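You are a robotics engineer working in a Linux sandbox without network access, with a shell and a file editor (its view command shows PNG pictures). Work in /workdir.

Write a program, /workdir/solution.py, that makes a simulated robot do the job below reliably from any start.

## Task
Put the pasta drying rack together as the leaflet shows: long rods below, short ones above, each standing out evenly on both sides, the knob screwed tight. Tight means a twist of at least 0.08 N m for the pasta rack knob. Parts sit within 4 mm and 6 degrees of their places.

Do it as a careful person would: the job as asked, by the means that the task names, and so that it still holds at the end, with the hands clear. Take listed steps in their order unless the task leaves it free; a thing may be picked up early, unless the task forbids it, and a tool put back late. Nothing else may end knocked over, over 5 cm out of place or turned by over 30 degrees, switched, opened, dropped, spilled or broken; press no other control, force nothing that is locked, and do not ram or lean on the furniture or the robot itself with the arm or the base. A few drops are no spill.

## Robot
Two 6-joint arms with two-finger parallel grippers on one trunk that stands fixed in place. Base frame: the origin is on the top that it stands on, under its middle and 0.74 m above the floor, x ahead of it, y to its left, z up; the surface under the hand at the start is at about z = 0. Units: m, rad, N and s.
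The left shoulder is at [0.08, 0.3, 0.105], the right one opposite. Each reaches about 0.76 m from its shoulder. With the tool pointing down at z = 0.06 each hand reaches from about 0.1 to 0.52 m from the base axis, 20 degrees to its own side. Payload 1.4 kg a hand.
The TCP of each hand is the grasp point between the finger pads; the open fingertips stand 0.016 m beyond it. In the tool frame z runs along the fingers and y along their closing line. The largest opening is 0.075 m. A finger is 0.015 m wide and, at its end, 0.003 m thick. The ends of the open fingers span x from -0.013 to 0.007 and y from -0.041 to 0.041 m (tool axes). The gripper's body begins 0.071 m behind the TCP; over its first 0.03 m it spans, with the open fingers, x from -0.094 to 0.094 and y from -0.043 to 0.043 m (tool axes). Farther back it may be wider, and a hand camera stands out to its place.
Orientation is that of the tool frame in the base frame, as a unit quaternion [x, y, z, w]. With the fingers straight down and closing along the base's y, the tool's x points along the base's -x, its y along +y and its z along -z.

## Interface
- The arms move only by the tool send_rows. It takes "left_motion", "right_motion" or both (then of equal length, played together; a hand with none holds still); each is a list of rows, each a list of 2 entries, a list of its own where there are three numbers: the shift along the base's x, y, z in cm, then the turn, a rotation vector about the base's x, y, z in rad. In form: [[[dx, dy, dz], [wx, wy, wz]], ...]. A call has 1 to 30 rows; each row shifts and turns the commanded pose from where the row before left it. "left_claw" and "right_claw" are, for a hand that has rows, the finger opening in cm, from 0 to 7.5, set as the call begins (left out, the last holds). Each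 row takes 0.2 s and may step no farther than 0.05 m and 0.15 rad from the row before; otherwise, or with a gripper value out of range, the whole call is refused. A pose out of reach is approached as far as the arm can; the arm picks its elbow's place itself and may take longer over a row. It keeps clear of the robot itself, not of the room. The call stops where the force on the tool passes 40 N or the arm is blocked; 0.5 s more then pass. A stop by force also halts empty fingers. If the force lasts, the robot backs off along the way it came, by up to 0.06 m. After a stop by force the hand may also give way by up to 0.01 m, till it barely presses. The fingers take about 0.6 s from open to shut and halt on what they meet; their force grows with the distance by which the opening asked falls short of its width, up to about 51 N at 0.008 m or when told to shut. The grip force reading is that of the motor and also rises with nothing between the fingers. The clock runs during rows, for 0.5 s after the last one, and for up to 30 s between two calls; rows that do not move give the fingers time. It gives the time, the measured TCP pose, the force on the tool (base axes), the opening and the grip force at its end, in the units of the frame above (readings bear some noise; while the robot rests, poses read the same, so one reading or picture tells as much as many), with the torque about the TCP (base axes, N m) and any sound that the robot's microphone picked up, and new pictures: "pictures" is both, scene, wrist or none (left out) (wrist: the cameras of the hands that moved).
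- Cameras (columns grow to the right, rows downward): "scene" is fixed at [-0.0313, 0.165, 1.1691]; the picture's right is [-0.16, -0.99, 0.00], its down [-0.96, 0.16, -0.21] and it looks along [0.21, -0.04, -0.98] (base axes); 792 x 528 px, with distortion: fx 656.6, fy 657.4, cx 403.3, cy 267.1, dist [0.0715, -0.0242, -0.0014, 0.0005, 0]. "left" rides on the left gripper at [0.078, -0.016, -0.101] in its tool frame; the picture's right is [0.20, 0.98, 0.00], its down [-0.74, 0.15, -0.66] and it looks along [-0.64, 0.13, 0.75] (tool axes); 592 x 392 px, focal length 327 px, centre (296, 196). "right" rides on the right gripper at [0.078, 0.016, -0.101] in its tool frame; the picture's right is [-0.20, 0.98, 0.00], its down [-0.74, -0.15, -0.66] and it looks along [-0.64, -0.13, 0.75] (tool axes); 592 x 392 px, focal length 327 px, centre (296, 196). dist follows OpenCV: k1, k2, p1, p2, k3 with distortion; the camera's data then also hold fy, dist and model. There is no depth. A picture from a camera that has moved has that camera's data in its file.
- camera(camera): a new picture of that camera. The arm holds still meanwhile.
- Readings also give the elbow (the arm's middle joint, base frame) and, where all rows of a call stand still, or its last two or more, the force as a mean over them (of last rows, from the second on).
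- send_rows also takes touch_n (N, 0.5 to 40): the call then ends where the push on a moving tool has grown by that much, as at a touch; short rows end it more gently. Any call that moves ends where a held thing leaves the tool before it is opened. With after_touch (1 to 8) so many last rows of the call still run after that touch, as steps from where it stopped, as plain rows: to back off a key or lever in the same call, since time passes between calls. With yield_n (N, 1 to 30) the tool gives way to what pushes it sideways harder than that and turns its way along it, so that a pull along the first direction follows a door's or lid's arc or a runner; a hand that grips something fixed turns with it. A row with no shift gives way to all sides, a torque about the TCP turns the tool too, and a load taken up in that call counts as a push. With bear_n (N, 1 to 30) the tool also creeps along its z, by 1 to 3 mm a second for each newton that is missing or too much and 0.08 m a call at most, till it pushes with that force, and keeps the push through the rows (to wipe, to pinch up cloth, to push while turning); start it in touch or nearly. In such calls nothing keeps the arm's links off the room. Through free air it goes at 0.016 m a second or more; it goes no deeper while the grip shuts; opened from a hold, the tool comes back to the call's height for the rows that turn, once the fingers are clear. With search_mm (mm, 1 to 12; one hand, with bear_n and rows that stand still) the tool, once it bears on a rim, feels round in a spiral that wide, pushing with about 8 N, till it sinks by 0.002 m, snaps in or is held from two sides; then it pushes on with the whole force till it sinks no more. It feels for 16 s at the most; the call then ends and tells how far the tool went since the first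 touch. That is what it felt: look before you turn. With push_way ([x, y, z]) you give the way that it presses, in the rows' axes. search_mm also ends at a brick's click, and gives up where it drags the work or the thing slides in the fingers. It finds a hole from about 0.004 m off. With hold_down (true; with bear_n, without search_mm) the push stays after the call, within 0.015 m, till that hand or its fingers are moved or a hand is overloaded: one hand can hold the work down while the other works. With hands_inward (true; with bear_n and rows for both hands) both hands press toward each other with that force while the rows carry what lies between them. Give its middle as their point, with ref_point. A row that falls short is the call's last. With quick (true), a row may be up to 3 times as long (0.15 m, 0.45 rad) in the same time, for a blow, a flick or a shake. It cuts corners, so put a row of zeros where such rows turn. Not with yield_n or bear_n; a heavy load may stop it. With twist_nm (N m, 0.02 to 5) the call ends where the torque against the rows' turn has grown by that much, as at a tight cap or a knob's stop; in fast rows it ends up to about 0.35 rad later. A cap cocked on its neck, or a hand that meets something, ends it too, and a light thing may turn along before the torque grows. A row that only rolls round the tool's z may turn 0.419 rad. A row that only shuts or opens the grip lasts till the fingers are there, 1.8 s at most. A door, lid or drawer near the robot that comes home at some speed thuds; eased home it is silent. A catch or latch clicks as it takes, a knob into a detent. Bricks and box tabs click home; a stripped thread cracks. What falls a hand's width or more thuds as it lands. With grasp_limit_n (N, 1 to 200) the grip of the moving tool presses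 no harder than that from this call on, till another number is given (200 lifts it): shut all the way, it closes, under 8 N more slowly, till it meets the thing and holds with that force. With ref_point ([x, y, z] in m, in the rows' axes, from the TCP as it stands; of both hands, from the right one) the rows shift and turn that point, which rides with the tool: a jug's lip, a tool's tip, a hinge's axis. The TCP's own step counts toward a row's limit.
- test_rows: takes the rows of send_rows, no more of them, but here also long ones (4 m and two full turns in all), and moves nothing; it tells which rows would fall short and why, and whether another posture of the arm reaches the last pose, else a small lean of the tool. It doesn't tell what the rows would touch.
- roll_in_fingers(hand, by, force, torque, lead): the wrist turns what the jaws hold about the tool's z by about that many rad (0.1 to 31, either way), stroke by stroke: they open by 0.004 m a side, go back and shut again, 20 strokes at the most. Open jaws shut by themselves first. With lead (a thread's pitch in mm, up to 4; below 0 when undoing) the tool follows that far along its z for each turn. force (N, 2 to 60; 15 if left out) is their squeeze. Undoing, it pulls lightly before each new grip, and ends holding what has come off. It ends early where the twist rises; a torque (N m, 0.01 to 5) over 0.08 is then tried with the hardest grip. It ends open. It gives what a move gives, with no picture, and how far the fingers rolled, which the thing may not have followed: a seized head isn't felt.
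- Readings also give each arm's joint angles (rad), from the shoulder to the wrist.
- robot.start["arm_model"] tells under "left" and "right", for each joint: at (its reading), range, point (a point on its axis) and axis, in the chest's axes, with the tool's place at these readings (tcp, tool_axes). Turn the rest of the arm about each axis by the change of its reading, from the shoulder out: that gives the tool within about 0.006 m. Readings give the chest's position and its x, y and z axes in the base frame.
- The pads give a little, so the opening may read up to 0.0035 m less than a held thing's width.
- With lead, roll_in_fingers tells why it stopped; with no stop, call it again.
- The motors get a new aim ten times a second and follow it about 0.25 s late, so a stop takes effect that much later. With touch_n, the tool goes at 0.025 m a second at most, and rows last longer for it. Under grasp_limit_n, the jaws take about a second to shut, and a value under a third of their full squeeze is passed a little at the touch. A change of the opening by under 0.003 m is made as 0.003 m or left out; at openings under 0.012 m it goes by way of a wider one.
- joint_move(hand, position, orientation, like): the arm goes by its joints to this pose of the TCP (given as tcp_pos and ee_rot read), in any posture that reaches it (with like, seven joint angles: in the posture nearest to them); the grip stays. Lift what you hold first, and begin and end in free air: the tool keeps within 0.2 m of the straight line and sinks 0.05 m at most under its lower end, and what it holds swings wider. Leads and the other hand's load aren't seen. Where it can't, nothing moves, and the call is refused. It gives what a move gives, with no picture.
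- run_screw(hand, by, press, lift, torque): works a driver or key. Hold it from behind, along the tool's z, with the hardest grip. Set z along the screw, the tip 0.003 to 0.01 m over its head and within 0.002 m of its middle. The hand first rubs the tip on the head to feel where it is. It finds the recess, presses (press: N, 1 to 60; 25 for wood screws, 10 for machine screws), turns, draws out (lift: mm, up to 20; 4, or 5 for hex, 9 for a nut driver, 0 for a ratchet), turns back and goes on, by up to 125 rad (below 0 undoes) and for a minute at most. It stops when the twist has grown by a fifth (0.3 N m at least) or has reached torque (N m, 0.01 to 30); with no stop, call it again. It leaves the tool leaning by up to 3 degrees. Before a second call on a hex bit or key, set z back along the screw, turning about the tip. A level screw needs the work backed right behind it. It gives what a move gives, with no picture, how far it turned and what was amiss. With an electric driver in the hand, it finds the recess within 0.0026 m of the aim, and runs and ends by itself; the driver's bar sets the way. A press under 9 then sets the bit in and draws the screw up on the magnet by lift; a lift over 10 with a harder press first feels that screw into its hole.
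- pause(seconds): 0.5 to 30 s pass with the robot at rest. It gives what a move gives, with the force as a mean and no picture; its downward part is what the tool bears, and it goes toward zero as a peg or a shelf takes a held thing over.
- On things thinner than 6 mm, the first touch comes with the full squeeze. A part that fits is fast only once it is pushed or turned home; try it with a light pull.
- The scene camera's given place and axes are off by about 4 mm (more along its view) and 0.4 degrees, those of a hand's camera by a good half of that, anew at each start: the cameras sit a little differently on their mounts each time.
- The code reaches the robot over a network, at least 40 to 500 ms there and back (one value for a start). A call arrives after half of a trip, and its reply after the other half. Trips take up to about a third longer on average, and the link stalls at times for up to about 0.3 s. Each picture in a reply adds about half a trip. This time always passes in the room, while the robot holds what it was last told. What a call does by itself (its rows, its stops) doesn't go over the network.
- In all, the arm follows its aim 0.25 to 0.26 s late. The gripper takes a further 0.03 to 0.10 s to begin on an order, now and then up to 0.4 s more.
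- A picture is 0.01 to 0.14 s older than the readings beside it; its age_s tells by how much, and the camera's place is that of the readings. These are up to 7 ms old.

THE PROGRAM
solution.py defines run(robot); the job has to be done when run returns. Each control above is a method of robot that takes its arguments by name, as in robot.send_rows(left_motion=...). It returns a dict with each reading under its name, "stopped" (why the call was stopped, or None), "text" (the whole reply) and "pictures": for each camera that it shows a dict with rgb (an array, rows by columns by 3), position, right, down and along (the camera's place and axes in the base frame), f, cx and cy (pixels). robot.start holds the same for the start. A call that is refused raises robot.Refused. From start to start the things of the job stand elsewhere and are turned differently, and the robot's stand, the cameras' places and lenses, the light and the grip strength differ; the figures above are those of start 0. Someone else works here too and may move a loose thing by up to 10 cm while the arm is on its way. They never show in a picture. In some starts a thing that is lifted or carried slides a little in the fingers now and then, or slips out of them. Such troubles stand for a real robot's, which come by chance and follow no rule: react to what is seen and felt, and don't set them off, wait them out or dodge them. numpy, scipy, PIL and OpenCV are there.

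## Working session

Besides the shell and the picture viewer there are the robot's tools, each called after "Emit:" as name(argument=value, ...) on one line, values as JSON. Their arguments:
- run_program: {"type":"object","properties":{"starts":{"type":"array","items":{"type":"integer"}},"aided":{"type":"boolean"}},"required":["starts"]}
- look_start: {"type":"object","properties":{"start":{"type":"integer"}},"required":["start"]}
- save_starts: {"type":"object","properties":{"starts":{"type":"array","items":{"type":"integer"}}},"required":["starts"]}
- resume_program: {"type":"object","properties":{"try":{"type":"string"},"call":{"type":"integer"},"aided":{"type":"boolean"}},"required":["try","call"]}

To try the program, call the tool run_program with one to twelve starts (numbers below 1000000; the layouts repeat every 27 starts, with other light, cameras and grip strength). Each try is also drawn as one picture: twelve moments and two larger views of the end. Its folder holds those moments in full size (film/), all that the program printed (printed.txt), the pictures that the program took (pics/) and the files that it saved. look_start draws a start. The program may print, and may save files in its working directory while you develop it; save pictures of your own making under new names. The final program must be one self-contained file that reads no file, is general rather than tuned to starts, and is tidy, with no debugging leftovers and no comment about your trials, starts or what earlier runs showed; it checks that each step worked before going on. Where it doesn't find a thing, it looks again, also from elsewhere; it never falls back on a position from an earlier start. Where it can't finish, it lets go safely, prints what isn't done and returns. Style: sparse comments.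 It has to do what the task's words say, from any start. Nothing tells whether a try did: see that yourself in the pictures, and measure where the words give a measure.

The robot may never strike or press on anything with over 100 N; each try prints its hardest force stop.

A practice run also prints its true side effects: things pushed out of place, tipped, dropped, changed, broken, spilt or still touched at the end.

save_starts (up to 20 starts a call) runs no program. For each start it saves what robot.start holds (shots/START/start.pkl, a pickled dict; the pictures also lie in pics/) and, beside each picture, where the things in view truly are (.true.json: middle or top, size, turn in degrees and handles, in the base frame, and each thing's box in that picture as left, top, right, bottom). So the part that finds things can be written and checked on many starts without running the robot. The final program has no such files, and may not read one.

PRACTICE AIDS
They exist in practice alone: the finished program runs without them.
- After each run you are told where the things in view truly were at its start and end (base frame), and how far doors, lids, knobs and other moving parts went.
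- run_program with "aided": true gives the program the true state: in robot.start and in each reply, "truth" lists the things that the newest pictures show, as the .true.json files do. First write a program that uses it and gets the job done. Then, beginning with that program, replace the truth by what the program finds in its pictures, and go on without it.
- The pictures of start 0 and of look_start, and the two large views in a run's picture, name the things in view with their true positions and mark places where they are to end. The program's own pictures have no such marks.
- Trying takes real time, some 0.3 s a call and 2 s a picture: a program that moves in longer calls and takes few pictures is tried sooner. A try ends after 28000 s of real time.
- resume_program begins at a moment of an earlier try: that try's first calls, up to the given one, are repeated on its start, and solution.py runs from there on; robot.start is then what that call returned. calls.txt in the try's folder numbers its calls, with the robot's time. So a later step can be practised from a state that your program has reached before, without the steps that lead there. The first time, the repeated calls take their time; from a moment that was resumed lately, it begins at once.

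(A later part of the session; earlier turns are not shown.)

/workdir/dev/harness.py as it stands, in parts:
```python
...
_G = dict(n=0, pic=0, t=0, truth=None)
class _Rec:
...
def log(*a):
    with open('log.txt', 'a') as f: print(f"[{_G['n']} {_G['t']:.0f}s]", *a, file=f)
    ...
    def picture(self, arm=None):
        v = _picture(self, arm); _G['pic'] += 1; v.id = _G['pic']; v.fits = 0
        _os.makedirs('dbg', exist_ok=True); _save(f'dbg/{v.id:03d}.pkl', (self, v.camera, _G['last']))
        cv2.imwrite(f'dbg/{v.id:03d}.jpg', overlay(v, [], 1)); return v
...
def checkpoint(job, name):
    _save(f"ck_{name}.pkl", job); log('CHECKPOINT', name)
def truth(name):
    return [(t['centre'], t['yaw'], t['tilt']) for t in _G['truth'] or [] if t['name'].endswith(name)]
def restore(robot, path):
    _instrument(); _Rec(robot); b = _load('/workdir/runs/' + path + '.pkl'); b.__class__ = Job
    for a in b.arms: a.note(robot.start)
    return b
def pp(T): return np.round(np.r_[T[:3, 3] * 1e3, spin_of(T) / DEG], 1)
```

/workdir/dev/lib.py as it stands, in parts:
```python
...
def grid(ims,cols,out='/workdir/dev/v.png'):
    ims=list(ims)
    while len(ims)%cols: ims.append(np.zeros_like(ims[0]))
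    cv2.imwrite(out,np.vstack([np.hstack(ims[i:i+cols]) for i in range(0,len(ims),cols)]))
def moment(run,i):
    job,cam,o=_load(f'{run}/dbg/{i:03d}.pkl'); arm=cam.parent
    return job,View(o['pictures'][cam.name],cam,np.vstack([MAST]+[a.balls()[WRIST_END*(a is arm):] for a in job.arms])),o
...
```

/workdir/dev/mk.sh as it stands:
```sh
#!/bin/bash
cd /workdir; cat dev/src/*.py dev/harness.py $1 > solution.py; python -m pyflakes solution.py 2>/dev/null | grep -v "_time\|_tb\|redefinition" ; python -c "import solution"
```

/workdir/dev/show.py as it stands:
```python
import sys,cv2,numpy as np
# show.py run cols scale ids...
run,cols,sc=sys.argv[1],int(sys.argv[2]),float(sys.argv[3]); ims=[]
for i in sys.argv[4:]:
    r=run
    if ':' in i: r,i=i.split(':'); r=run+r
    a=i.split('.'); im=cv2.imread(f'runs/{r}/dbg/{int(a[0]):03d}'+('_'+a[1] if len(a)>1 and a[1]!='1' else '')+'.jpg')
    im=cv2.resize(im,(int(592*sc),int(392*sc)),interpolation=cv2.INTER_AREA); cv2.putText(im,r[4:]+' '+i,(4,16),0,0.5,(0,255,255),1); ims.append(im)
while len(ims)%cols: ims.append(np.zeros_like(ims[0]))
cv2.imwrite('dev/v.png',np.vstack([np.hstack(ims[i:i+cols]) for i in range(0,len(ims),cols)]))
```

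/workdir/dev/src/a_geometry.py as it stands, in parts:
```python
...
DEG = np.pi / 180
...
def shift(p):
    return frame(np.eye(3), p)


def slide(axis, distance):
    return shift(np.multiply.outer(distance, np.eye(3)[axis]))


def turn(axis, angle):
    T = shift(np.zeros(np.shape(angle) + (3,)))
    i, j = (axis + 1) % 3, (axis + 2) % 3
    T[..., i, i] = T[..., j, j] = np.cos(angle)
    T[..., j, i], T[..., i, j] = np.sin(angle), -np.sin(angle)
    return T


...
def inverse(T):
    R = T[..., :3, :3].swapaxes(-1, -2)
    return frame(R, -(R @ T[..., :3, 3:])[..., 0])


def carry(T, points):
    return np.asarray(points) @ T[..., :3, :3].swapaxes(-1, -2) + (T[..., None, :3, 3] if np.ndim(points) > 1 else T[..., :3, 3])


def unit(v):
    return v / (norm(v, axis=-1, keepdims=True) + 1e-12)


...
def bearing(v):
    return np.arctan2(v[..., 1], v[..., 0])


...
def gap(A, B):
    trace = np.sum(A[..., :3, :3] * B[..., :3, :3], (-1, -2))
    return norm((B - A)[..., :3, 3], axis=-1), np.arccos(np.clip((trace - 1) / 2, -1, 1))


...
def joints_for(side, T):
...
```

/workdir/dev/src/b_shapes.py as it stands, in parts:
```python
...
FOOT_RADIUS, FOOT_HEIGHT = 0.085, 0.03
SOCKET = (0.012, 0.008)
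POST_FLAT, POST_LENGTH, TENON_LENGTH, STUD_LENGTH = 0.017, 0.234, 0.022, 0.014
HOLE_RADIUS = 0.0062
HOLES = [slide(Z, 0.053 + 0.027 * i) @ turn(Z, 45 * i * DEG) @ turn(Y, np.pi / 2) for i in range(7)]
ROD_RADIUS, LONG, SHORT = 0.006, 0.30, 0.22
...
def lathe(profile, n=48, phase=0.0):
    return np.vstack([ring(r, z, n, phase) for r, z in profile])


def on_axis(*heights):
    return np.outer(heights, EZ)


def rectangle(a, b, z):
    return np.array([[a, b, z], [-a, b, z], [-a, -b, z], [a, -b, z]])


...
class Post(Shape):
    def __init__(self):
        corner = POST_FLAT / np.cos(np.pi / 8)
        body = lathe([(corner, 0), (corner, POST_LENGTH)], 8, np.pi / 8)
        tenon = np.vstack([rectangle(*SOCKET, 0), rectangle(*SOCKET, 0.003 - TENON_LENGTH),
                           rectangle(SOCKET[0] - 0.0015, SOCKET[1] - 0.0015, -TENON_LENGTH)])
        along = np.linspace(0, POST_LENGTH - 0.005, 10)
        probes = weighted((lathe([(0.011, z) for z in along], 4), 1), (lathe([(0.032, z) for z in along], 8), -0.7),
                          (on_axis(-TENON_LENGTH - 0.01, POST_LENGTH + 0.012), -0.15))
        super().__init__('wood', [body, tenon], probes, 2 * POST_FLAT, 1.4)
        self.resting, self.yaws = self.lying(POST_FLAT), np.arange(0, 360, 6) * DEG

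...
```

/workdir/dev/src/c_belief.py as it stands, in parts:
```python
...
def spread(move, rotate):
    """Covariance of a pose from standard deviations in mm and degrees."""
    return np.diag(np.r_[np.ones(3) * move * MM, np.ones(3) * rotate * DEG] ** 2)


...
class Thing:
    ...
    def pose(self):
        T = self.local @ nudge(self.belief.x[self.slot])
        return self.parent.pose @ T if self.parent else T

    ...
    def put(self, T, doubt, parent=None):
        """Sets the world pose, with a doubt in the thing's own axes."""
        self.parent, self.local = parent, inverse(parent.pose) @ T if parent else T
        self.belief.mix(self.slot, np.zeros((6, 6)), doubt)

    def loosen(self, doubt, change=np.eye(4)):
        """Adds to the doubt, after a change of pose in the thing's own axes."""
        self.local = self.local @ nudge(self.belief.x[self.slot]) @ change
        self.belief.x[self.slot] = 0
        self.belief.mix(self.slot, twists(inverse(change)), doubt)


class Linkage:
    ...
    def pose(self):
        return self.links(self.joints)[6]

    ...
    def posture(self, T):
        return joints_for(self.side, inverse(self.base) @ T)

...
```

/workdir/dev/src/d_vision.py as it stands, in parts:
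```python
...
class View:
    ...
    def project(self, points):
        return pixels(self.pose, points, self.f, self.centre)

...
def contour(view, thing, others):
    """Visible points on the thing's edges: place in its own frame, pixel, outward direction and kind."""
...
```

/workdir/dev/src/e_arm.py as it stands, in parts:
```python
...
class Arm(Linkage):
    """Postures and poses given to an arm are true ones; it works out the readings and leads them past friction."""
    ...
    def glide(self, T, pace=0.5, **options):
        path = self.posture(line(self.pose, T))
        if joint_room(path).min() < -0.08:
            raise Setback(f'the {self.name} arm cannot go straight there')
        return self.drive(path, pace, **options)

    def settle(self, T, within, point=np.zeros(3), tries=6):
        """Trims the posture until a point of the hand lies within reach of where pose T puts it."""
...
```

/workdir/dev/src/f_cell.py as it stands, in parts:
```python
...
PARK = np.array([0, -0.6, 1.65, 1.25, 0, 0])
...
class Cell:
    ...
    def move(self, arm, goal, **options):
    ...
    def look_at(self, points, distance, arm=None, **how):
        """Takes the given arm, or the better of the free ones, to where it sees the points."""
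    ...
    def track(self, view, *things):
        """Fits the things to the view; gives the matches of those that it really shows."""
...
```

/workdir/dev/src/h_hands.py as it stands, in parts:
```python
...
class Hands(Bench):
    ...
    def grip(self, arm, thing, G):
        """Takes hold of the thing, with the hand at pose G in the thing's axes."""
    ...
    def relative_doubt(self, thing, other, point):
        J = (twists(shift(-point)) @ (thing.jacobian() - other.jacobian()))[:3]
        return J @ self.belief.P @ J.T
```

View /workdir/dev/v.png

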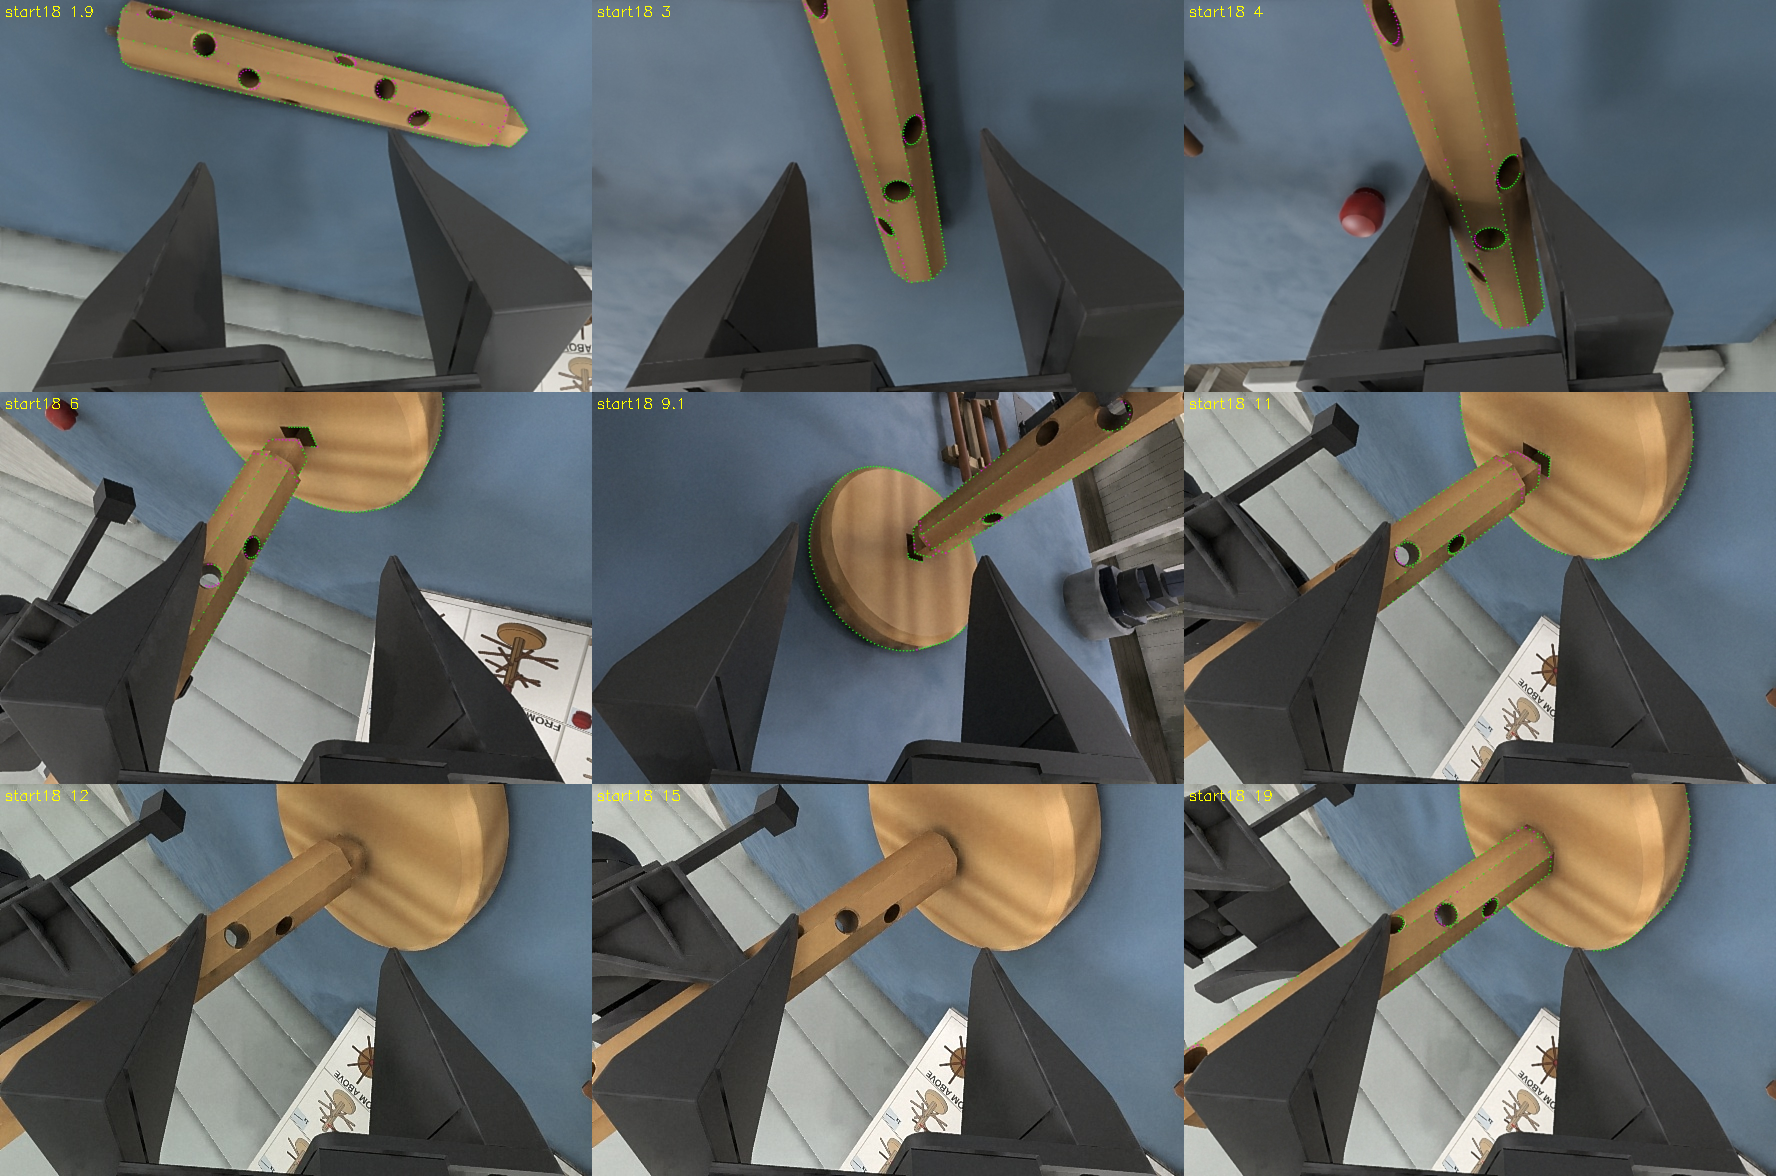

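```bash
cd /workdir && cat >> dev/harness.py <<'E'
def trace_settle():
    _send = Arm.send
    def send(s, aims, *a, **k):
        before = s.read.copy(); r = _send(s, aims, *a, **k)
        log('      send', s.name[0], len(aims), 'lead', np.round((joints_for(s.side, aims[-2]) - before) * 1e3, 1), 'rest', np.round((joints_for(s.side, aims[-1]) - before) * 1e3, 1), 'went', np.round((s.read - before) * 1e3, 1)); return r
    Arm.send = send
E
cat > dev/x3.py <<'E'
def run(robot):
    b=restore(robot,'012_start18/ck_post'); L,R=b.arms; post=b.post; foot=b.foot
    post.put(foot.pose@slide(Z,FOOT_HEIGHT)@turn(Z,np.round(bearing((inverse(foot.pose)@post.pose)[:,0])/np.pi)*np.pi),spread([0.3,0.3,2],0.7),foot)
    b.move(R,PARK)
    for a in (L,R):
        sights=[]
        for z0,z1,el in ((0,0.12,0.3),(0.06,0.18,0.1),(0.14,0.25,0.1),(0,0.25,0.3)):
            pts=carry(post.pose,lathe([(0.018,z) for z in np.linspace(z0,z1,4)],4))
            v=b.look_at(pts,(0.13,0.4),a,subjects=[foot,post],dislike=lambda s,q:3*abs(s[:,2]-el)+sum(0.5*(s@p)**2 for p in sights[-1:]))
            sights.append(unit(v.pose[:3,3]-pts.mean(0))); b.track(v,post,foot); log(pp(inverse(foot.pose)@post.pose),sights[-1])
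        b.move(a,PARK)
    checkpoint(b,'seen')
    rod=b.rods[0]
    for r in b.rods[:4]: log(pp(r.pose))
    rod=max(b.rods[:4],key=lambda r:r.pose[0,3])
    if rod.pose[1,2]>0: rod.loosen(spread(0,0),turn(X,np.pi))
    G=slide(Z,-0.115)@turn(Y,np.pi/2)@slide(Z,-0.004)
    b.grip(L,rod,G); log('open',L.opening)
    L.glide(slide(Z,0.08)@L.pose); b.track(b.picture(L),rod); log('in hand',pp(inverse(L.pose)@rod.pose@G))
    checkpoint(b,'rod')
    trace_settle(); T=L.pose
    for d in ([0,0,0.003],[0.002,0,0],[0,0,-0.002],[-0.001,0,0.001]):
        T=shift(d)@T; L.settle(T,0.0005,carry(inverse(G),[0,0,0.15])); log(pp(inverse(T@inverse(G)@slide(Z,0.15))@L.pose@inverse(G)@slide(Z,0.15)))
E
dev/mk.sh dev/x3.py
```

```text
(no output)
```

Emit:
resume_program(try="012_start18", call=96, aided=true)

```text
start 18: the program crashed; ended at 280 s after 30 calls; force stops 0; side effects: none; picture: runs/013_start18/film.png
truly, at the start (base frame, m): pasta rack foot middle [0.331, 0.035, 0.015], turned 97.0 degrees; pasta rack post middle [0.459, -0.254, 0.017], turned -122.0 degrees; long drying rod middle [0.224, 0.35, 0.018], turned -77.0 degrees; long drying rod middle [0.269, 0.36, 0.018], turned -77.0 degrees; long drying rod middle [0.314, 0.37, 0.018], turned -77.0 degrees; long drying rod middle [0.359, 0.38, 0.018], turned -77.0 degrees; short drying rod middle [0.17, -0.214, 0.018], turned -82.0 degrees; short drying rod middle [0.216, -0.208, 0.018], turned -82.0 degrees; short drying rod middle [0.261, -0.201, 0.018], turned -82.0 degrees; pasta rack knob middle [0.367, -0.374, 0.016], turned 88.0 degrees; long rod rest middle [0.291, 0.365, 0.009], turned -77.0 degrees; pasta rack leaflet middle [0.626, 0.293, 0.133], turned -74.0 degrees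; short rod rest middle [0.216, -0.208, 0.009], turned -82.0 degrees
truly, at the end (base frame, m): pasta rack foot middle [0.331, 0.034, 0.015], turned 97.0 degrees; pasta rack post middle [0.331, 0.034, 0.144], turned 97.0 degrees; long drying rod middle [0.224, 0.35, 0.018], turned -77.0 degrees; long drying rod middle [0.269, 0.36, 0.018], turned -77.0 degrees; long drying rod middle [0.313, 0.37, 0.018], turned -77.0 degrees; long drying rod middle [0.356, 0.39, 0.018], turned -77.0 degrees; short drying rod middle [0.17, -0.214, 0.018], turned -82.0 degrees; short drying rod middle [0.216, -0.208, 0.018], turned -82.0 degrees; short drying rod middle [0.261, -0.201, 0.018], turned -82.0 degrees; pasta rack knob middle [0.367, -0.374, 0.016], turned 88.0 degrees; long rod rest middle [0.291, 0.365, 0.009], turned -77.0 degrees; short rod rest middle [0.216, -0.208, 0.009], turned -82.0 degrees; pasta rack leaflet middle [0.626, 0.293, 0.133], turned -74.0 degrees
Traceback (most recent call last):
  File "solution.py", line 1279, in run
    L.glide(slide(Z,0.08)@L.pose); b.track(b.picture(L),rod); log('in hand',pp(inverse(L.pose)@rod.pose@G))
    ~~~~~~~^^^^^^^^^^^^^^^^^^^^^^
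  File "solution.py", line 857, in glide
    return self.drive(path, pace, **options)
           ~~~~~~~~~~^^^^^^^^^^^^^^^^^^^^^^^
  File "solution.py", line 851, in drive
    return self.send(aims + [aims[-1], self.aim_for(path[-1], 0)], **options)
           ~~~~~~~~~^^^^^^^^^^^^^^^^^^^^^^^^^^^^^^^^^^^^^^^^^^^^^^^^^^^^^^^^^
  File "solution.py", line 827, in send
    raise Setback(f"the {self.name} arm stopped: {reply['stopped'] or 'out of reach'}")
<run_path>.Setback: the left arm stopped: stopped in row 11 (left hand): the held thing left the tool; the commanded pose is now the measured one
```

```bash
cd /workdir && tail -1 runs/012_start18/calls.txt; cut -c1-220 runs/013_start18/log.txt | sed 's/  */ /g'
```

```text
96 208.6 s camera
[3 218s] fit 1.1 left surprise 10 post n275 0.95/0.84 d3.2 | foot n75 1.00/0.00 d1.8
[3 218s] [ 0.2 -0.2 32.8 0.5 0.6 -179.8] [-0.6838 0.6399 0.3506]
[5 221s] fit 2.1 left surprise 3 post n312 0.99/0.76 d0.9 | foot n33 0.97/0.00 d0.9
[5 221s] [ 0.2 -0.2 32.7 0.4 0.4 -179.7] [-0.6114 0.7768 0.1506]
[7 226s] fit 3.1 left surprise 5 post n195 0.99/0.61 d1.7 | foot n0 0.00/0.00 d1.7
[7 226s] fit 3.2 left surprise 5 post n195 0.99/0.61 d1.7
[7 226s] [ 0.2 -0.1 32.7 0.4 0.4 -179.7] [-0.9754 0.1568 0.1546]
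[9 229s] fit 4.1 left surprise 6 post n264 0.92/0.86 d2.4 | foot n60 1.00/0.00 d2.4
[9 229s] [ 0.2 -0.1 32.7 0.4 0.4 -179.6] [-0.8181 0.4905 0.3001]
[12 238s] fit 5.1 right surprise 6 post n285 0.91/0.69 d0.8 | foot n71 0.97/0.00 d0.8
[12 238s] [ 0.1 -0.2 32.7 0.2 0.2 -179.7] [-0.7929 -0.5348 0.2921]
[14 243s] fit 6.1 right surprise 3 post n270 0.87/0.69 d0.4 | foot n40 1.00/0.00 d0.5
[14 243s] [ 0. -0.3 32.8 0.2 0.2 -179.7] [ 0.2474 -0.9617 0.1178]
[16 247s] fit 7.1 right surprise 5 post n220 0.98/0.60 d1.6 | foot n16 1.00/0.00 d1.7
[16 247s] [ 0. -0.3 32.8 0.3 0.2 -179.7] [-0.2311 -0.9692 0.0848]
[18 252s] fit 8.1 right surprise 23 post n315 0.91/0.82 d2.7 | foot n57 0.95/0.00 d3.0
[18 252s] [ 0.1 -0.1 32.8 0.2 0.1 -179.6] [-0.1307 -0.9156 0.3803]
[19 258s] CHECKPOINT seen
[19 258s] [360.4 381.6 18. -78.4 62.9 78.4]
[19 258s] [315.5 371.6 18. -78.4 62.9 78.4]
[19 258s] [270.6 361.6 18. -78.4 62.9 78.4]
[19 258s] [225.7 351.6 18. -78.4 62.9 78.4]
[21 263s] fit 9.1 left surprise 0 long rod n160 0.99/0.00 d4.3
[27 273s] fit 10.1 left surprise 1 long rod n132 0.98/0.00 d0.6
[29 278s] open 0.0108
[30 280s] !! {'stopped': 'stopped in row 11 (left hand): the held thing left the tool; the commanded pose is now the measured one', 'stopped in row 11 (left hand)': 'the held thing left the tool; the commanded pose is 
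```

```bash
cd /workdir && ls runs/013_start18/film; python dev/show.py 013_start18 3 1 1 3.2 7 8 9 10; python - <<'E'
import cv2,glob,numpy as np
f=sorted(glob.glob('/workdir/runs/013_start18/film/*'))
v=cv2.imread('/workdir/dev/v.png'); ims=[cv2.resize(cv2.imread(x),(592,392)) for x in f[-3:]]
cv2.imwrite('/workdir/dev/v.png',np.vstack([v,np.hstack(ims)]))
exec(open('/workdir/dev/lib.py').read())
b,v,o=moment('/workdir/runs/013_start18',8); print([t for t in o['truth'] if 'post' in t['name']])
E
```

```text
00_74s.png
01_87s.png
02_99s.png
03_114s.png
04_132s.png
05_150s.png
06_169s.png
07_188s.png
08_214s.png
09_238s.png
10_266s.png
11_280s.png
[{'name': 'pasta rack post', 'centre': [0.331, 0.034, 0.144], 'size': [0.034, 0.034, 0.27], 'yaw': 97.0, 'tilt': 0, 'foot_top_z': [0.009, 0.279]}]
```

View /workdir/dev/v.png

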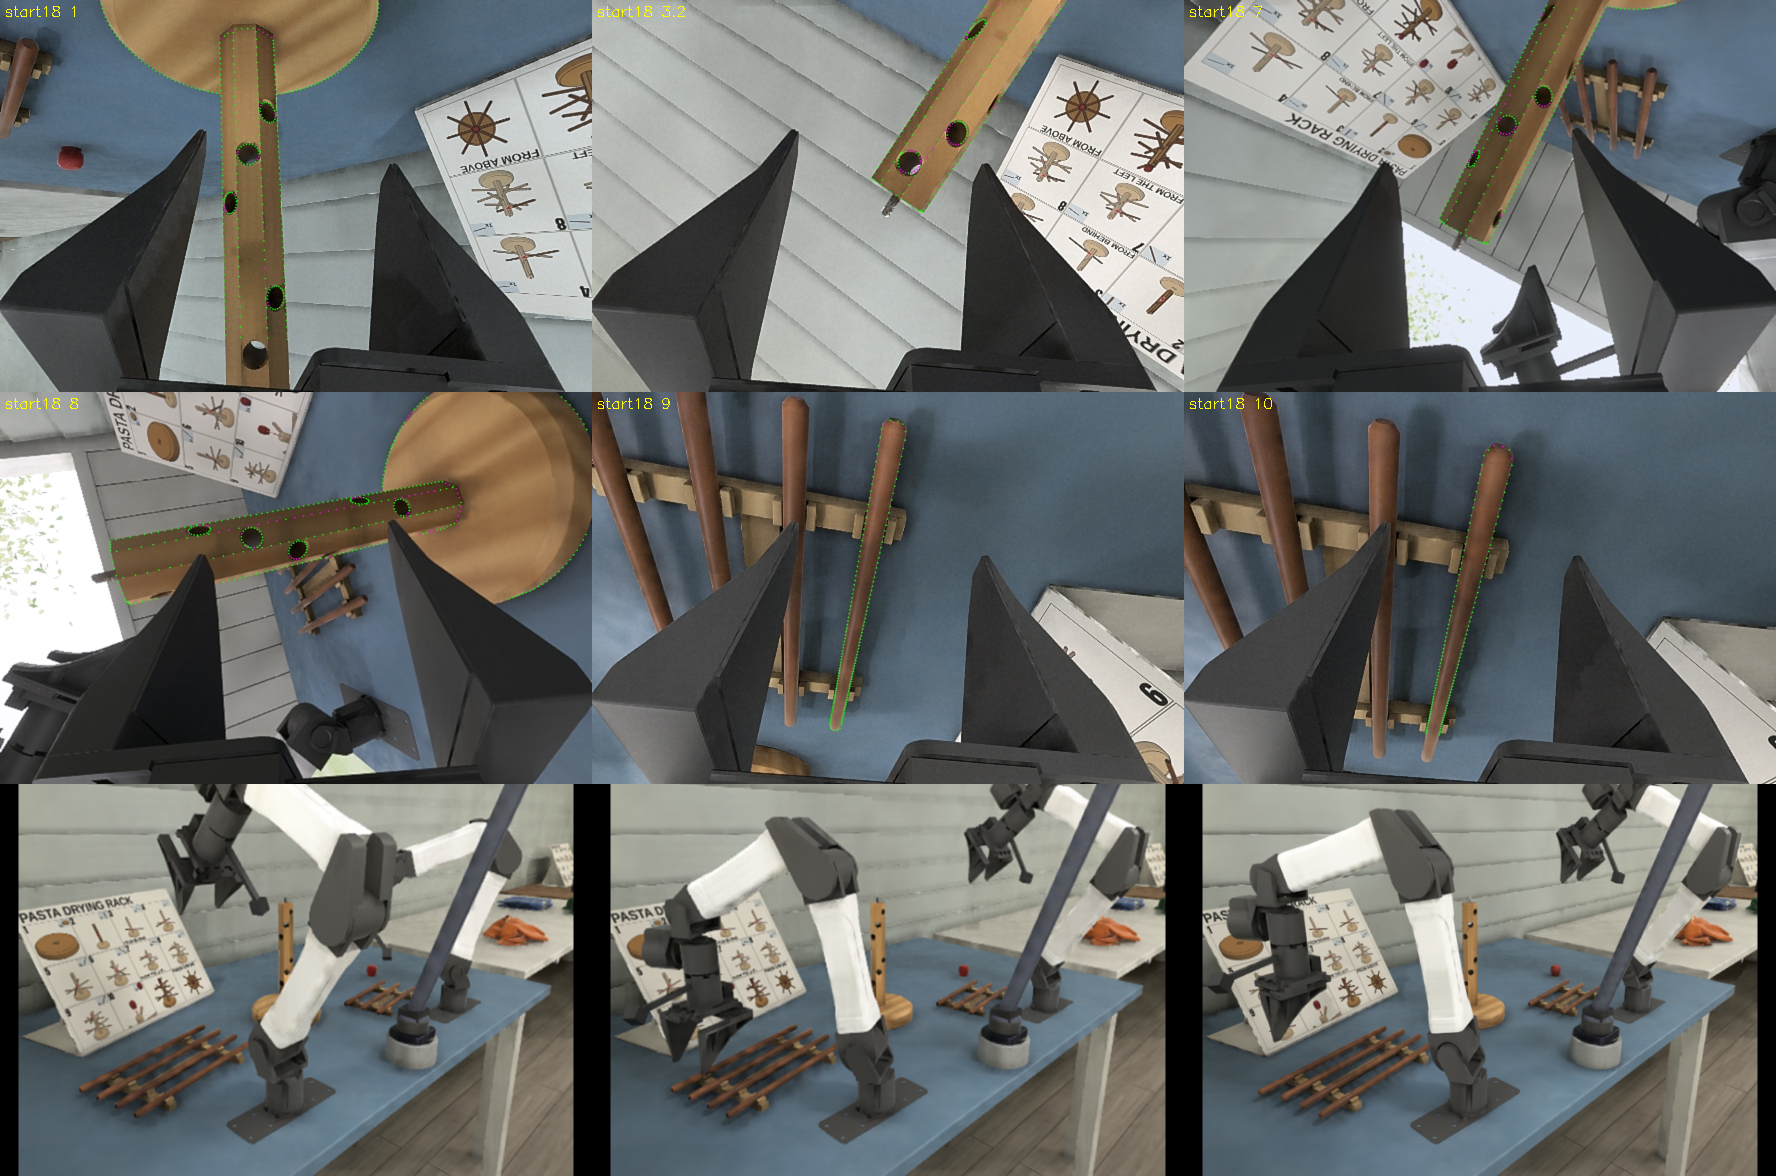

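```bash
cd /workdir && cat >> dev/lib.py <<'E'
def zoom(v,p,half=40,sc=7,things=(),pts=()):
    c=v.project(np.array(p))[0]; M=np.array([[sc,0,sc*(half-c[0])],[0,sc,sc*(half-c[1])]])
    im=cv2.warpAffine(v.rgb.clip(0,255).astype(np.uint8)[:,:,::-1],M,(2*half*sc,)*2,flags=cv2.INTER_CUBIC)
    U=[contour(v,t,[t])[1] for t in things]+([v.project(np.array(pts))[0]] if len(pts) else [])
    for uv in U:
        for u in uv: cv2.circle(im,tuple(int(x) for x in (M@np.r_[u,1]).clip(-1e4,1e4)),1,(0,255,0),-1)
    return im
E
cat > dev/t17.py <<'E'
exec(open('dev/lib.py').read())
ims=[]
for run,i,z in (('013',1,0),('013',5,0),('013',3,0.234),('012',1,-0.01),('012',6,-0.01),('012',8,-0.01)):
    b,v,o=moment(f'runs/{run}_start18',i)
    if run=='012' and i==1: b.post.loosen(spread(5,3))
    b.track(v,b.post,b.foot); ims.append(zoom(v,carry(b.post.pose,[0,0,z]),42,6,[b.post]))
grid(ims,3)
E
python dev/t17.py
cat > dev/x3.py <<'E'
def run(robot):
    b=restore(robot,'013_start18/ck_seen'); L,R=b.arms; post=b.post; foot=b.foot
    rod=max(b.rods[:4],key=lambda r:r.pose[0,3])
    if rod.pose[1,2]>0: rod.loosen(spread(0,0),turn(X,np.pi))
    G=slide(Z,-0.115)@turn(Y,np.pi/2)@slide(Z,-0.004)
    b.grip(L,rod,G); log('open',L.opening,_G['last']['left_gripper_force'])
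    b.picture(L)
    for k in range(4):
        L.glide(slide(Z,0.02)@L.pose); b.track(b.picture(L),rod); log('in hand',pp(inverse(L.pose)@rod.pose@G),L.opening,_G['last']['left_gripper_force'],truth('long drying rod')[-1:]); b.picture()
    checkpoint(b,'rod')
E
dev/mk.sh dev/x3.py
```

```text
(no output)
```

View /workdir/dev/v.png

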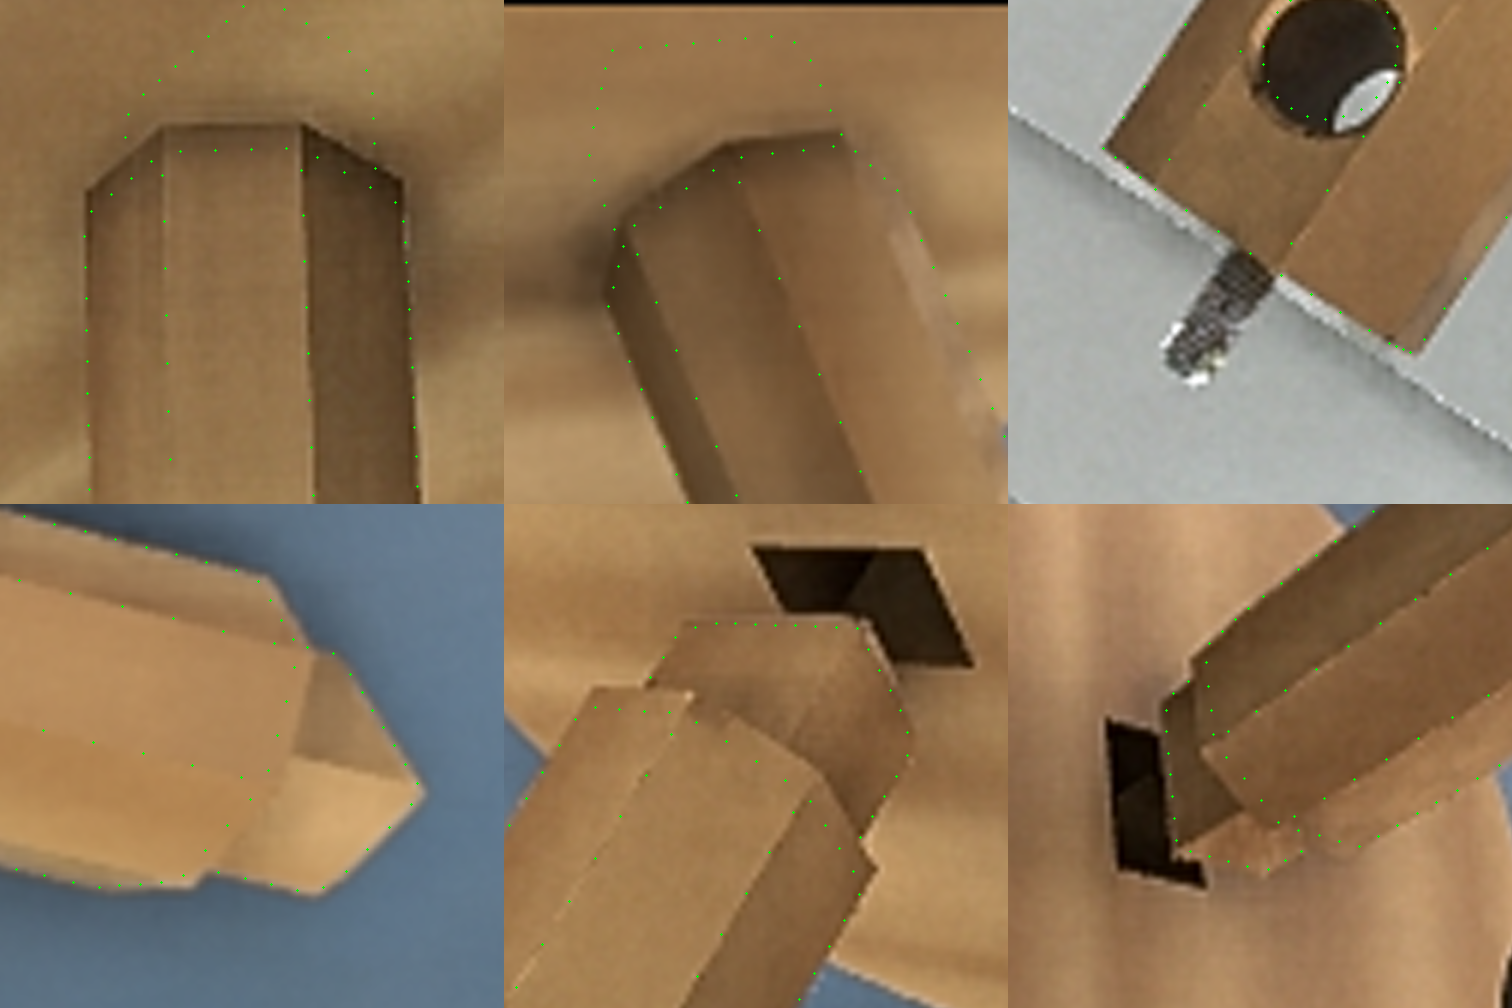

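Emit:
resume_program(try="013_start18", call=115, aided=true)

```text
start 18: the program crashed; ended at 281 s after 13 calls; force stops 0; side effects: rack rod is still touched; picture: runs/014_start18/film.png
truly, at the start (base frame, m): pasta rack foot middle [0.331, 0.035, 0.015], turned 97.0 degrees; pasta rack post middle [0.459, -0.254, 0.017], turned -122.0 degrees; long drying rod middle [0.224, 0.35, 0.018], turned -77.0 degrees; long drying rod middle [0.269, 0.36, 0.018], turned -77.0 degrees; long drying rod middle [0.314, 0.37, 0.018], turned -77.0 degrees; long drying rod middle [0.359, 0.38, 0.018], turned -77.0 degrees; short drying rod middle [0.17, -0.214, 0.018], turned -82.0 degrees; short drying rod middle [0.216, -0.208, 0.018], turned -82.0 degrees; short drying rod middle [0.261, -0.201, 0.018], turned -82.0 degrees; pasta rack knob middle [0.367, -0.374, 0.016], turned 88.0 degrees; long rod rest middle [0.291, 0.365, 0.009], turned -77.0 degrees; pasta rack leaflet middle [0.626, 0.293, 0.133], turned -74.0 degrees; short rod rest middle [0.216, -0.208, 0.009], turned -82.0 degrees
truly, at the end (base frame, m): pasta rack foot middle [0.331, 0.034, 0.015], turned 97.0 degrees; pasta rack post middle [0.331, 0.034, 0.144], turned 97.0 degrees; long drying rod middle [0.224, 0.35, 0.018], turned -77.0 degrees; long drying rod middle [0.269, 0.36, 0.018], turned -77.0 degrees; long drying rod middle [0.314, 0.37, 0.018], turned -77.0 degrees; long drying rod middle [0.358, 0.38, 0.037], turned -77.0 degrees; short drying rod middle [0.17, -0.214, 0.018], turned -82.0 degrees; short drying rod middle [0.216, -0.208, 0.018], turned -82.0 degrees; short drying rod middle [0.261, -0.201, 0.018], turned -82.0 degrees; pasta rack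 knob middle [0.367, -0.374, 0.016], turned 88.0 degrees; long rod rest middle [0.291, 0.365, 0.009], turned -77.0 degrees; short rod rest middle [0.216, -0.208, 0.009], turned -82.0 degrees; pasta rack leaflet middle [0.626, 0.293, 0.133], turned -74.0 degrees
Traceback (most recent call last):
  File "solution.py", line 1269, in run
    L.glide(slide(Z,0.02)@L.pose); b.track(b.picture(L),rod); log('in hand',pp(inverse(L.pose)@rod.pose@G),L.opening,_G['last']['left_gripper_force'],truth('long drying rod')[-1:]); b.picture()
                                                                                                                     ~~~~~~~~~~^^^^^^^^^^^^^^^^^^^^^^
KeyError: 'left_gripper_force'
```

```bash
cd /workdir && cut -c1-220 runs/014_start18/log.txt | sed 's/  */ /g'
```

```text
[2 263s] fit 1.1 left surprise 0 long rod n160 0.99/0.00 d4.2
[7 271s] fit 2.1 left surprise 1 long rod n131 0.99/0.00 d0.3
[10 278s] open 0.0108 54.2
[13 280s] fit 4.1 left surprise 1 long rod n28 1.00/0.00 d0.8
```

```bash
cd /workdir && python - <<'E'
p='dev/src/b_shapes.py'; s=open(p).read()
s=s.replace("0.017, 0.234, 0.022, 0.014","0.017, 0.2368, 0.02, 0.0124").replace("0.053 + 0.027","0.0558 + 0.027")
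s=s.replace("""        tenon = np.vstack([rectangle(*SOCKET, 0), rectangle(*SOCKET, 0.003 - TENON_LENGTH),
                           rectangle(SOCKET[0] - 0.0015, SOCKET[1] - 0.0015, -TENON_LENGTH)])""","""        tenon = np.vstack([rectangle(*SOCKET, 0), rectangle(*SOCKET, -TENON_LENGTH)])""")
open(p,'w').write(s)
E
cat > dev/x3.py <<'E'
def run(robot):
    b=restore(robot,'013_start18/ck_seen'); L,R=b.arms; post=b.post; foot=b.foot
    post.loosen(spread(0,0),slide(Z,-0.0028))
    rod=max(b.rods[:4],key=lambda r:r.pose[0,3])
    if rod.pose[1,2]>0: rod.loosen(spread(0,0),turn(X,np.pi))
    G=slide(Z,-0.115)@turn(Y,np.pi/2)@slide(Z,-0.004)
    b.grip(L,rod,G); log('open',L.opening)
    b.picture(L)
    for k in range(4):
        L.glide(slide(Z,0.02)@L.pose); b.track(b.picture(L),rod); b.picture(); log('in hand',pp(inverse(L.pose)@rod.pose@G),L.opening,pp(rod.pose),truth('long drying rod')[-1:])
    checkpoint(b,'rod')
    trace_settle(); T=L.pose
    for d in ([0,0,0.003],[0.002,0,0],[0,0,-0.002],[-0.001,0,0.001]):
        T=shift(d)@T; L.settle(T,0.0005,carry(inverse(G),[0,0,0.15])); log(pp(inverse(T@inverse(G)@slide(Z,0.15))@L.pose@inverse(G)@slide(Z,0.15)))
    b.picture(); log(pp(rod.pose),truth('long drying rod')[-1:])
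E
dev/mk.sh dev/x3.py
```

```text
(no output)
```

Emit:
resume_program(try="013_start18", call=115, aided=true)

```text
start 18: the program ran to its end; ended at 313 s after 36 calls; force stops 0; side effects: rack rod is still touched; picture: runs/015_start18/film.png
truly, at the start (base frame, m): pasta rack foot middle [0.331, 0.035, 0.015], turned 97.0 degrees; pasta rack post middle [0.459, -0.254, 0.017], turned -122.0 degrees; long drying rod middle [0.224, 0.35, 0.018], turned -77.0 degrees; long drying rod middle [0.269, 0.36, 0.018], turned -77.0 degrees; long drying rod middle [0.314, 0.37, 0.018], turned -77.0 degrees; long drying rod middle [0.359, 0.38, 0.018], turned -77.0 degrees; short drying rod middle [0.17, -0.214, 0.018], turned -82.0 degrees; short drying rod middle [0.216, -0.208, 0.018], turned -82.0 degrees; short drying rod middle [0.261, -0.201, 0.018], turned -82.0 degrees; pasta rack knob middle [0.367, -0.374, 0.016], turned 88.0 degrees; long rod rest middle [0.291, 0.365, 0.009], turned -77.0 degrees; pasta rack leaflet middle [0.626, 0.293, 0.133], turned -74.0 degrees; short rod rest middle [0.216, -0.208, 0.009], turned -82.0 degrees
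truly, at the end (base frame, m): pasta rack foot middle [0.331, 0.034, 0.015], turned 97.0 degrees; pasta rack post middle [0.331, 0.034, 0.144], turned 97.0 degrees; long drying rod middle [0.224, 0.35, 0.018], turned -77.0 degrees; long drying rod middle [0.269, 0.36, 0.018], turned -77.0 degrees; long drying rod middle [0.314, 0.37, 0.018], turned -77.0 degrees; long drying rod middle [0.356, 0.38, 0.095], turned -77.0 degrees; short drying rod middle [0.17, -0.214, 0.018], turned -82.0 degrees; short drying rod middle [0.216, -0.208, 0.018], turned -82.0 degrees; short drying rod middle [0.261, -0.201, 0.018], turned -82.0 degrees; pasta rack knob middle [0.367, -0.374, 0.016], turned 88.0 degrees; long rod rest middle [0.291, 0.365, 0.009], turned -77.0 degrees; short rod rest middle [0.216, -0.208, 0.009], turned -82.0 degrees; pasta rack leaflet middle [0.626, 0.293, 0.133], turned -74.0 degrees
```

```bash
cd /workdir && cut -c1-260 runs/015_start18/log.txt | sed 's/  */ /g'
```

```text
[2 263s] fit 1.1 left surprise 1 long rod n160 1.00/0.00 d4.3
[5 268s] fit 2.1 left surprise 1 long rod n132 1.00/0.00 d0.6
[9 276s] open 0.0108
[12 279s] fit 4.1 left surprise 1 long rod n29 1.00/0.00 d1.1
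[13 279s] in hand [-0.5 -1. 2.2 -0.1 -0.8 -0.1] 0.0108 [355.2 381. 36.9 59.2 74.2 -59.7] [([0.358, 0.38, 0.037], -77.0, 1)]
[15 282s] fit 6.1 left surprise 0 long rod n29 1.00/0.00 d0.2
[16 282s] in hand [-0.7 -0.9 2.6 -0.2 -1. -0.1] 0.0108 [354.5 380.6 54.8 59.3 74. -59.8] [([0.357, 0.38, 0.055], -77.0, 1)]
[18 286s] fit 8.1 left surprise 0 long rod n29 0.97/0.00 d0.1
[19 286s] in hand [-0.8 -0.9 2.9 -0.2 -1.1 -0.1] 0.0108 [354.2 380.9 73.9 59.4 73.7 -59.6] [([0.358, 0.38, 0.074], -77.0, 1)]
[21 290s] fit 10.1 left surprise 0 long rod n29 0.97/0.00 d0.1
[22 290s] in hand [-0.9 -0.8 3. -0.2 -1.1 -0.1] 0.0108 [353.7 380.7 92.1 59.4 73.7 -59.6] [([0.357, 0.38, 0.092], -77.0, 1)]
[22 290s] CHECKPOINT rod
[23 293s] send l 4 lead [ 0.7 -0.4 -25.3 21.6 0.8 -0.1] rest [ 0.7 -0.4 -15. 12.3 0.8 -0.1] went [ 0.3 1.5 -12.4 13.1 0.9 -0.6]
[23 293s] [-0. 0.3 0.1 -0. -0.1 -0.1]
[24 295s] send l 4 lead [ -7.4 16.1 -19.5 -0.1 -0.2 -9.5] rest [-2.6 4.8 -9.7 -0.1 -0.2 -2.5] went [-1.4 0.4 -0.3 0.5 -0.6 -0.5]
[25 296s] send l 4 lead [ -8.7 18.4 -23.3 -0.6 0.4 -10.5] rest [ -2.9 5.7 -11.5 -0.6 0.4 -2.7] went [-3. 6.2 -4.8 -1.3 -0.1 -1.9]
[26 298s] send l 4 lead [ -8.6 -13.1 -7.1 0.7 0.5 -0.9] rest [-2.3 -1.2 -7.1 0.7 0.5 -0.9] went [-1.4 -1.8 -0.5 -0.7 0.2 -0.6]
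[26 298s] [ 0.2 0.4 -0.2 -0.1 -0. 0. ]
[27 299s] send l 4 lead [ -1.8 1. 12.9 -15.4 0.3 -0.2] rest [-1.8 1. 0.6 -6.5 0.3 -0.2] went [-0.7 -0.5 8.7 -5.2 -0.5 0.8]
[28 301s] send l 4 lead [ -1.1 1.4 -20.8 -1.8 0.8 -1.1] rest [-1.1 1.4 -9.5 -1.8 0.8 -1.1] went [ 0.3 0.2 -6.2 0. 0.9 -1.6]
[29 303s] send l 4 lead [-1.2 1.2 8.5 -1.8 -0.2 0.5] rest [-1.2 1.2 -1.4 -1.8 -0.2 0.5] went [ 1.2 0.7 2.9 -1.4 -0.1 -0.1]
[30 304s] send l 4 lead [-1.7 0.5 6.1 -0.4 -9.1 8.5] rest [-1.7 0.5 -4.2 -0.4 -0.1 0.6] went [-1. -1. 8.5 0. -1.8 1.8]
[31 306s] send l 4 lead [ -1.3 1.5 -23.2 -0.4 2.2 -1.4] rest [ -1.3 1.5 -15.7 -0.4 2.2 -1.4] went [ 0.2 -0.8 -3.5 -2.3 -0.1 0.1]
[32 308s] send l 4 lead [ -1.3 2.2 -22.2 11.3 2.3 -1.5] rest [ -1.3 2.2 -13.3 1.9 2.3 -1.5] went [-0.2 1. -0.7 -0. 0. -0.1]
[32 308s] [ 0.9 -0.4 -0.2 0. 0.1 -0. ]
[33 309s] send l 4 lead [ 0.3 -14.5 -23.5 16.4 2.3 0.1] rest [ 0.3 -2.4 -13.5 6.2 2.3 0.1] went [ 3.1 -0.6 -6.7 5.3 0.3 -0.4]
[34 311s] send l 4 lead [ -0.9 -15.8 3.4 1. 2. 0.4] rest [-0.9 -2.8 -5.3 1. 2. 0.4] went [ 0.1 -0.3 0. 0.3 -0.1 0. ]
[35 313s] send l 4 lead [ -1. -17.3 6. 0.8 2.1 0.4] rest [-1. -3.3 -4. 0.8 2.1 0.4] went [ 0.4 -4.6 5.4 -0.8 -0.2 0.2]
[35 313s] [ 0.2 -0.1 -0.1 -0.1 0.1 0. ]
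[36 313s] [354.4 380.8 94.2 59.5 73.8 -59.5] [([0.356, 0.38, 0.095], -77.0, 1)]
```

```bash
cd /workdir && cat > dev/x4.py <<'E'
def run(robot):
    b=restore(robot,'015_start18/ck_rod'); L,R=b.arms; post=b.post; foot=b.foot; rod=L.held
    Gh=lambda: inverse(rod.pose)@L.pose
    opts=[HOLES[0]@turn(X,f)@turn(Z,r) for f in (0,np.pi) for r in np.arange(0,360,15)*DEG]
    H=min(opts,key=lambda H:gap(post.pose@H,rod.pose)[1])
    goal=lambda d: post.pose@H@slide(Z,d-0.15-POST_FLAT)
    b.move(L,L.posture(goal(-0.04)@Gh())); L.glide(goal(-0.008)@Gh()); tip=on_axis(0.15)[0]
    rod.loosen(spread(0.5,0.5))
    sights=[]
    for k in range(3):
        pts=np.vstack([carry(rod.pose,on_axis(0.15,0.13,0.1,0.05)),carry(post.pose,on_axis(0.04,0.08,0.12))]); ax=rod.pose[:3,2]
        v=b.look_at(pts,(0.13,0.35),R,subjects=[foot,rod],dislike=lambda s,q:1.5*(s@ax)**2+sum(3*(unit(np.cross(s,ax))@p)**2 for p in sights[-1:]))
        sights.append(unit(np.cross(v.pose[:3,3]-pts[0],ax)))
        b.track(v,post,foot,rod); log('rel',pp(inverse(goal(-0.008)@shift(tip))@rod.pose@shift(tip)),np.sqrt(np.linalg.eigvalsh(b.relative_doubt(rod,post,carry(rod.pose,tip))))*1e3,sights[-1])
        L.settle(goal(-0.008)@Gh(),0.0008,carry(inverse(Gh()),tip))
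    checkpoint(b,'front')
    for d in (0.002,0.01,0.02,0.035,0.06,0.09,0.13,0.167):
        L.glide(goal(d)@Gh(),0.15); b.picture(R); log(d,pp(inverse(goal(d)@slide(Z,0.167-d))@rod.pose@slide(Z,0.167-d)),L.force,truth('post'),[t for t in truth('long drying rod') if t[0][2]>0.03])
    checkpoint(b,'in')
    L.send([L.aim]*4,0.04); L.held=None; L.glide(slide(Z,0.05)@L.pose); b.picture(R); log(truth('post'),[t for t in truth('long drying rod') if t[0][2]>0.03])
E
dev/mk.sh dev/x4.py
```

```text
(no output)
```

Emit:
resume_program(try="015_start18", call=137, aided=true)

```text
start 18: the program ran to its end; ended at 371 s after 42 calls; force stops 0; side effects: none; picture: runs/016_start18/film.png
truly, at the start (base frame, m): pasta rack foot middle [0.331, 0.035, 0.015], turned 97.0 degrees; pasta rack post middle [0.459, -0.254, 0.017], turned -122.0 degrees; long drying rod middle [0.224, 0.35, 0.018], turned -77.0 degrees; long drying rod middle [0.269, 0.36, 0.018], turned -77.0 degrees; long drying rod middle [0.314, 0.37, 0.018], turned -77.0 degrees; long drying rod middle [0.359, 0.38, 0.018], turned -77.0 degrees; short drying rod middle [0.17, -0.214, 0.018], turned -82.0 degrees; short drying rod middle [0.216, -0.208, 0.018], turned -82.0 degrees; short drying rod middle [0.261, -0.201, 0.018], turned -82.0 degrees; pasta rack knob middle [0.367, -0.374, 0.016], turned 88.0 degrees; long rod rest middle [0.291, 0.365, 0.009], turned -77.0 degrees; pasta rack leaflet middle [0.626, 0.293, 0.133], turned -74.0 degrees; short rod rest middle [0.216, -0.208, 0.009], turned -82.0 degrees
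truly, at the end (base frame, m): pasta rack foot middle [0.331, 0.034, 0.015], turned 97.0 degrees; pasta rack post middle [0.331, 0.033, 0.144], turned 97.0 degrees; long drying rod middle [0.224, 0.35, 0.018], turned -77.0 degrees; long drying rod middle [0.269, 0.36, 0.018], turned -77.0 degrees; long drying rod middle [0.314, 0.37, 0.018], turned -77.0 degrees; long drying rod middle [0.327, 0.07, 0.084], turned -83.0 degrees; short drying rod middle [0.17, -0.214, 0.018], turned -82.0 degrees; short drying rod middle [0.216, -0.208, 0.018], turned -82.0 degrees; short drying rod middle [0.261, -0.201, 0.018], turned -82.0 degrees; pasta rack knob middle [0.367, -0.374, 0.016], turned 88.0 degrees; long rod rest middle [0.291, 0.365, 0.009], turned -77.0 degrees; pasta rack leaflet middle [0.626, 0.293, 0.133], turned -74.0 degrees; short rod rest middle [0.216, -0.208, 0.009], turned -82.0 degrees
```

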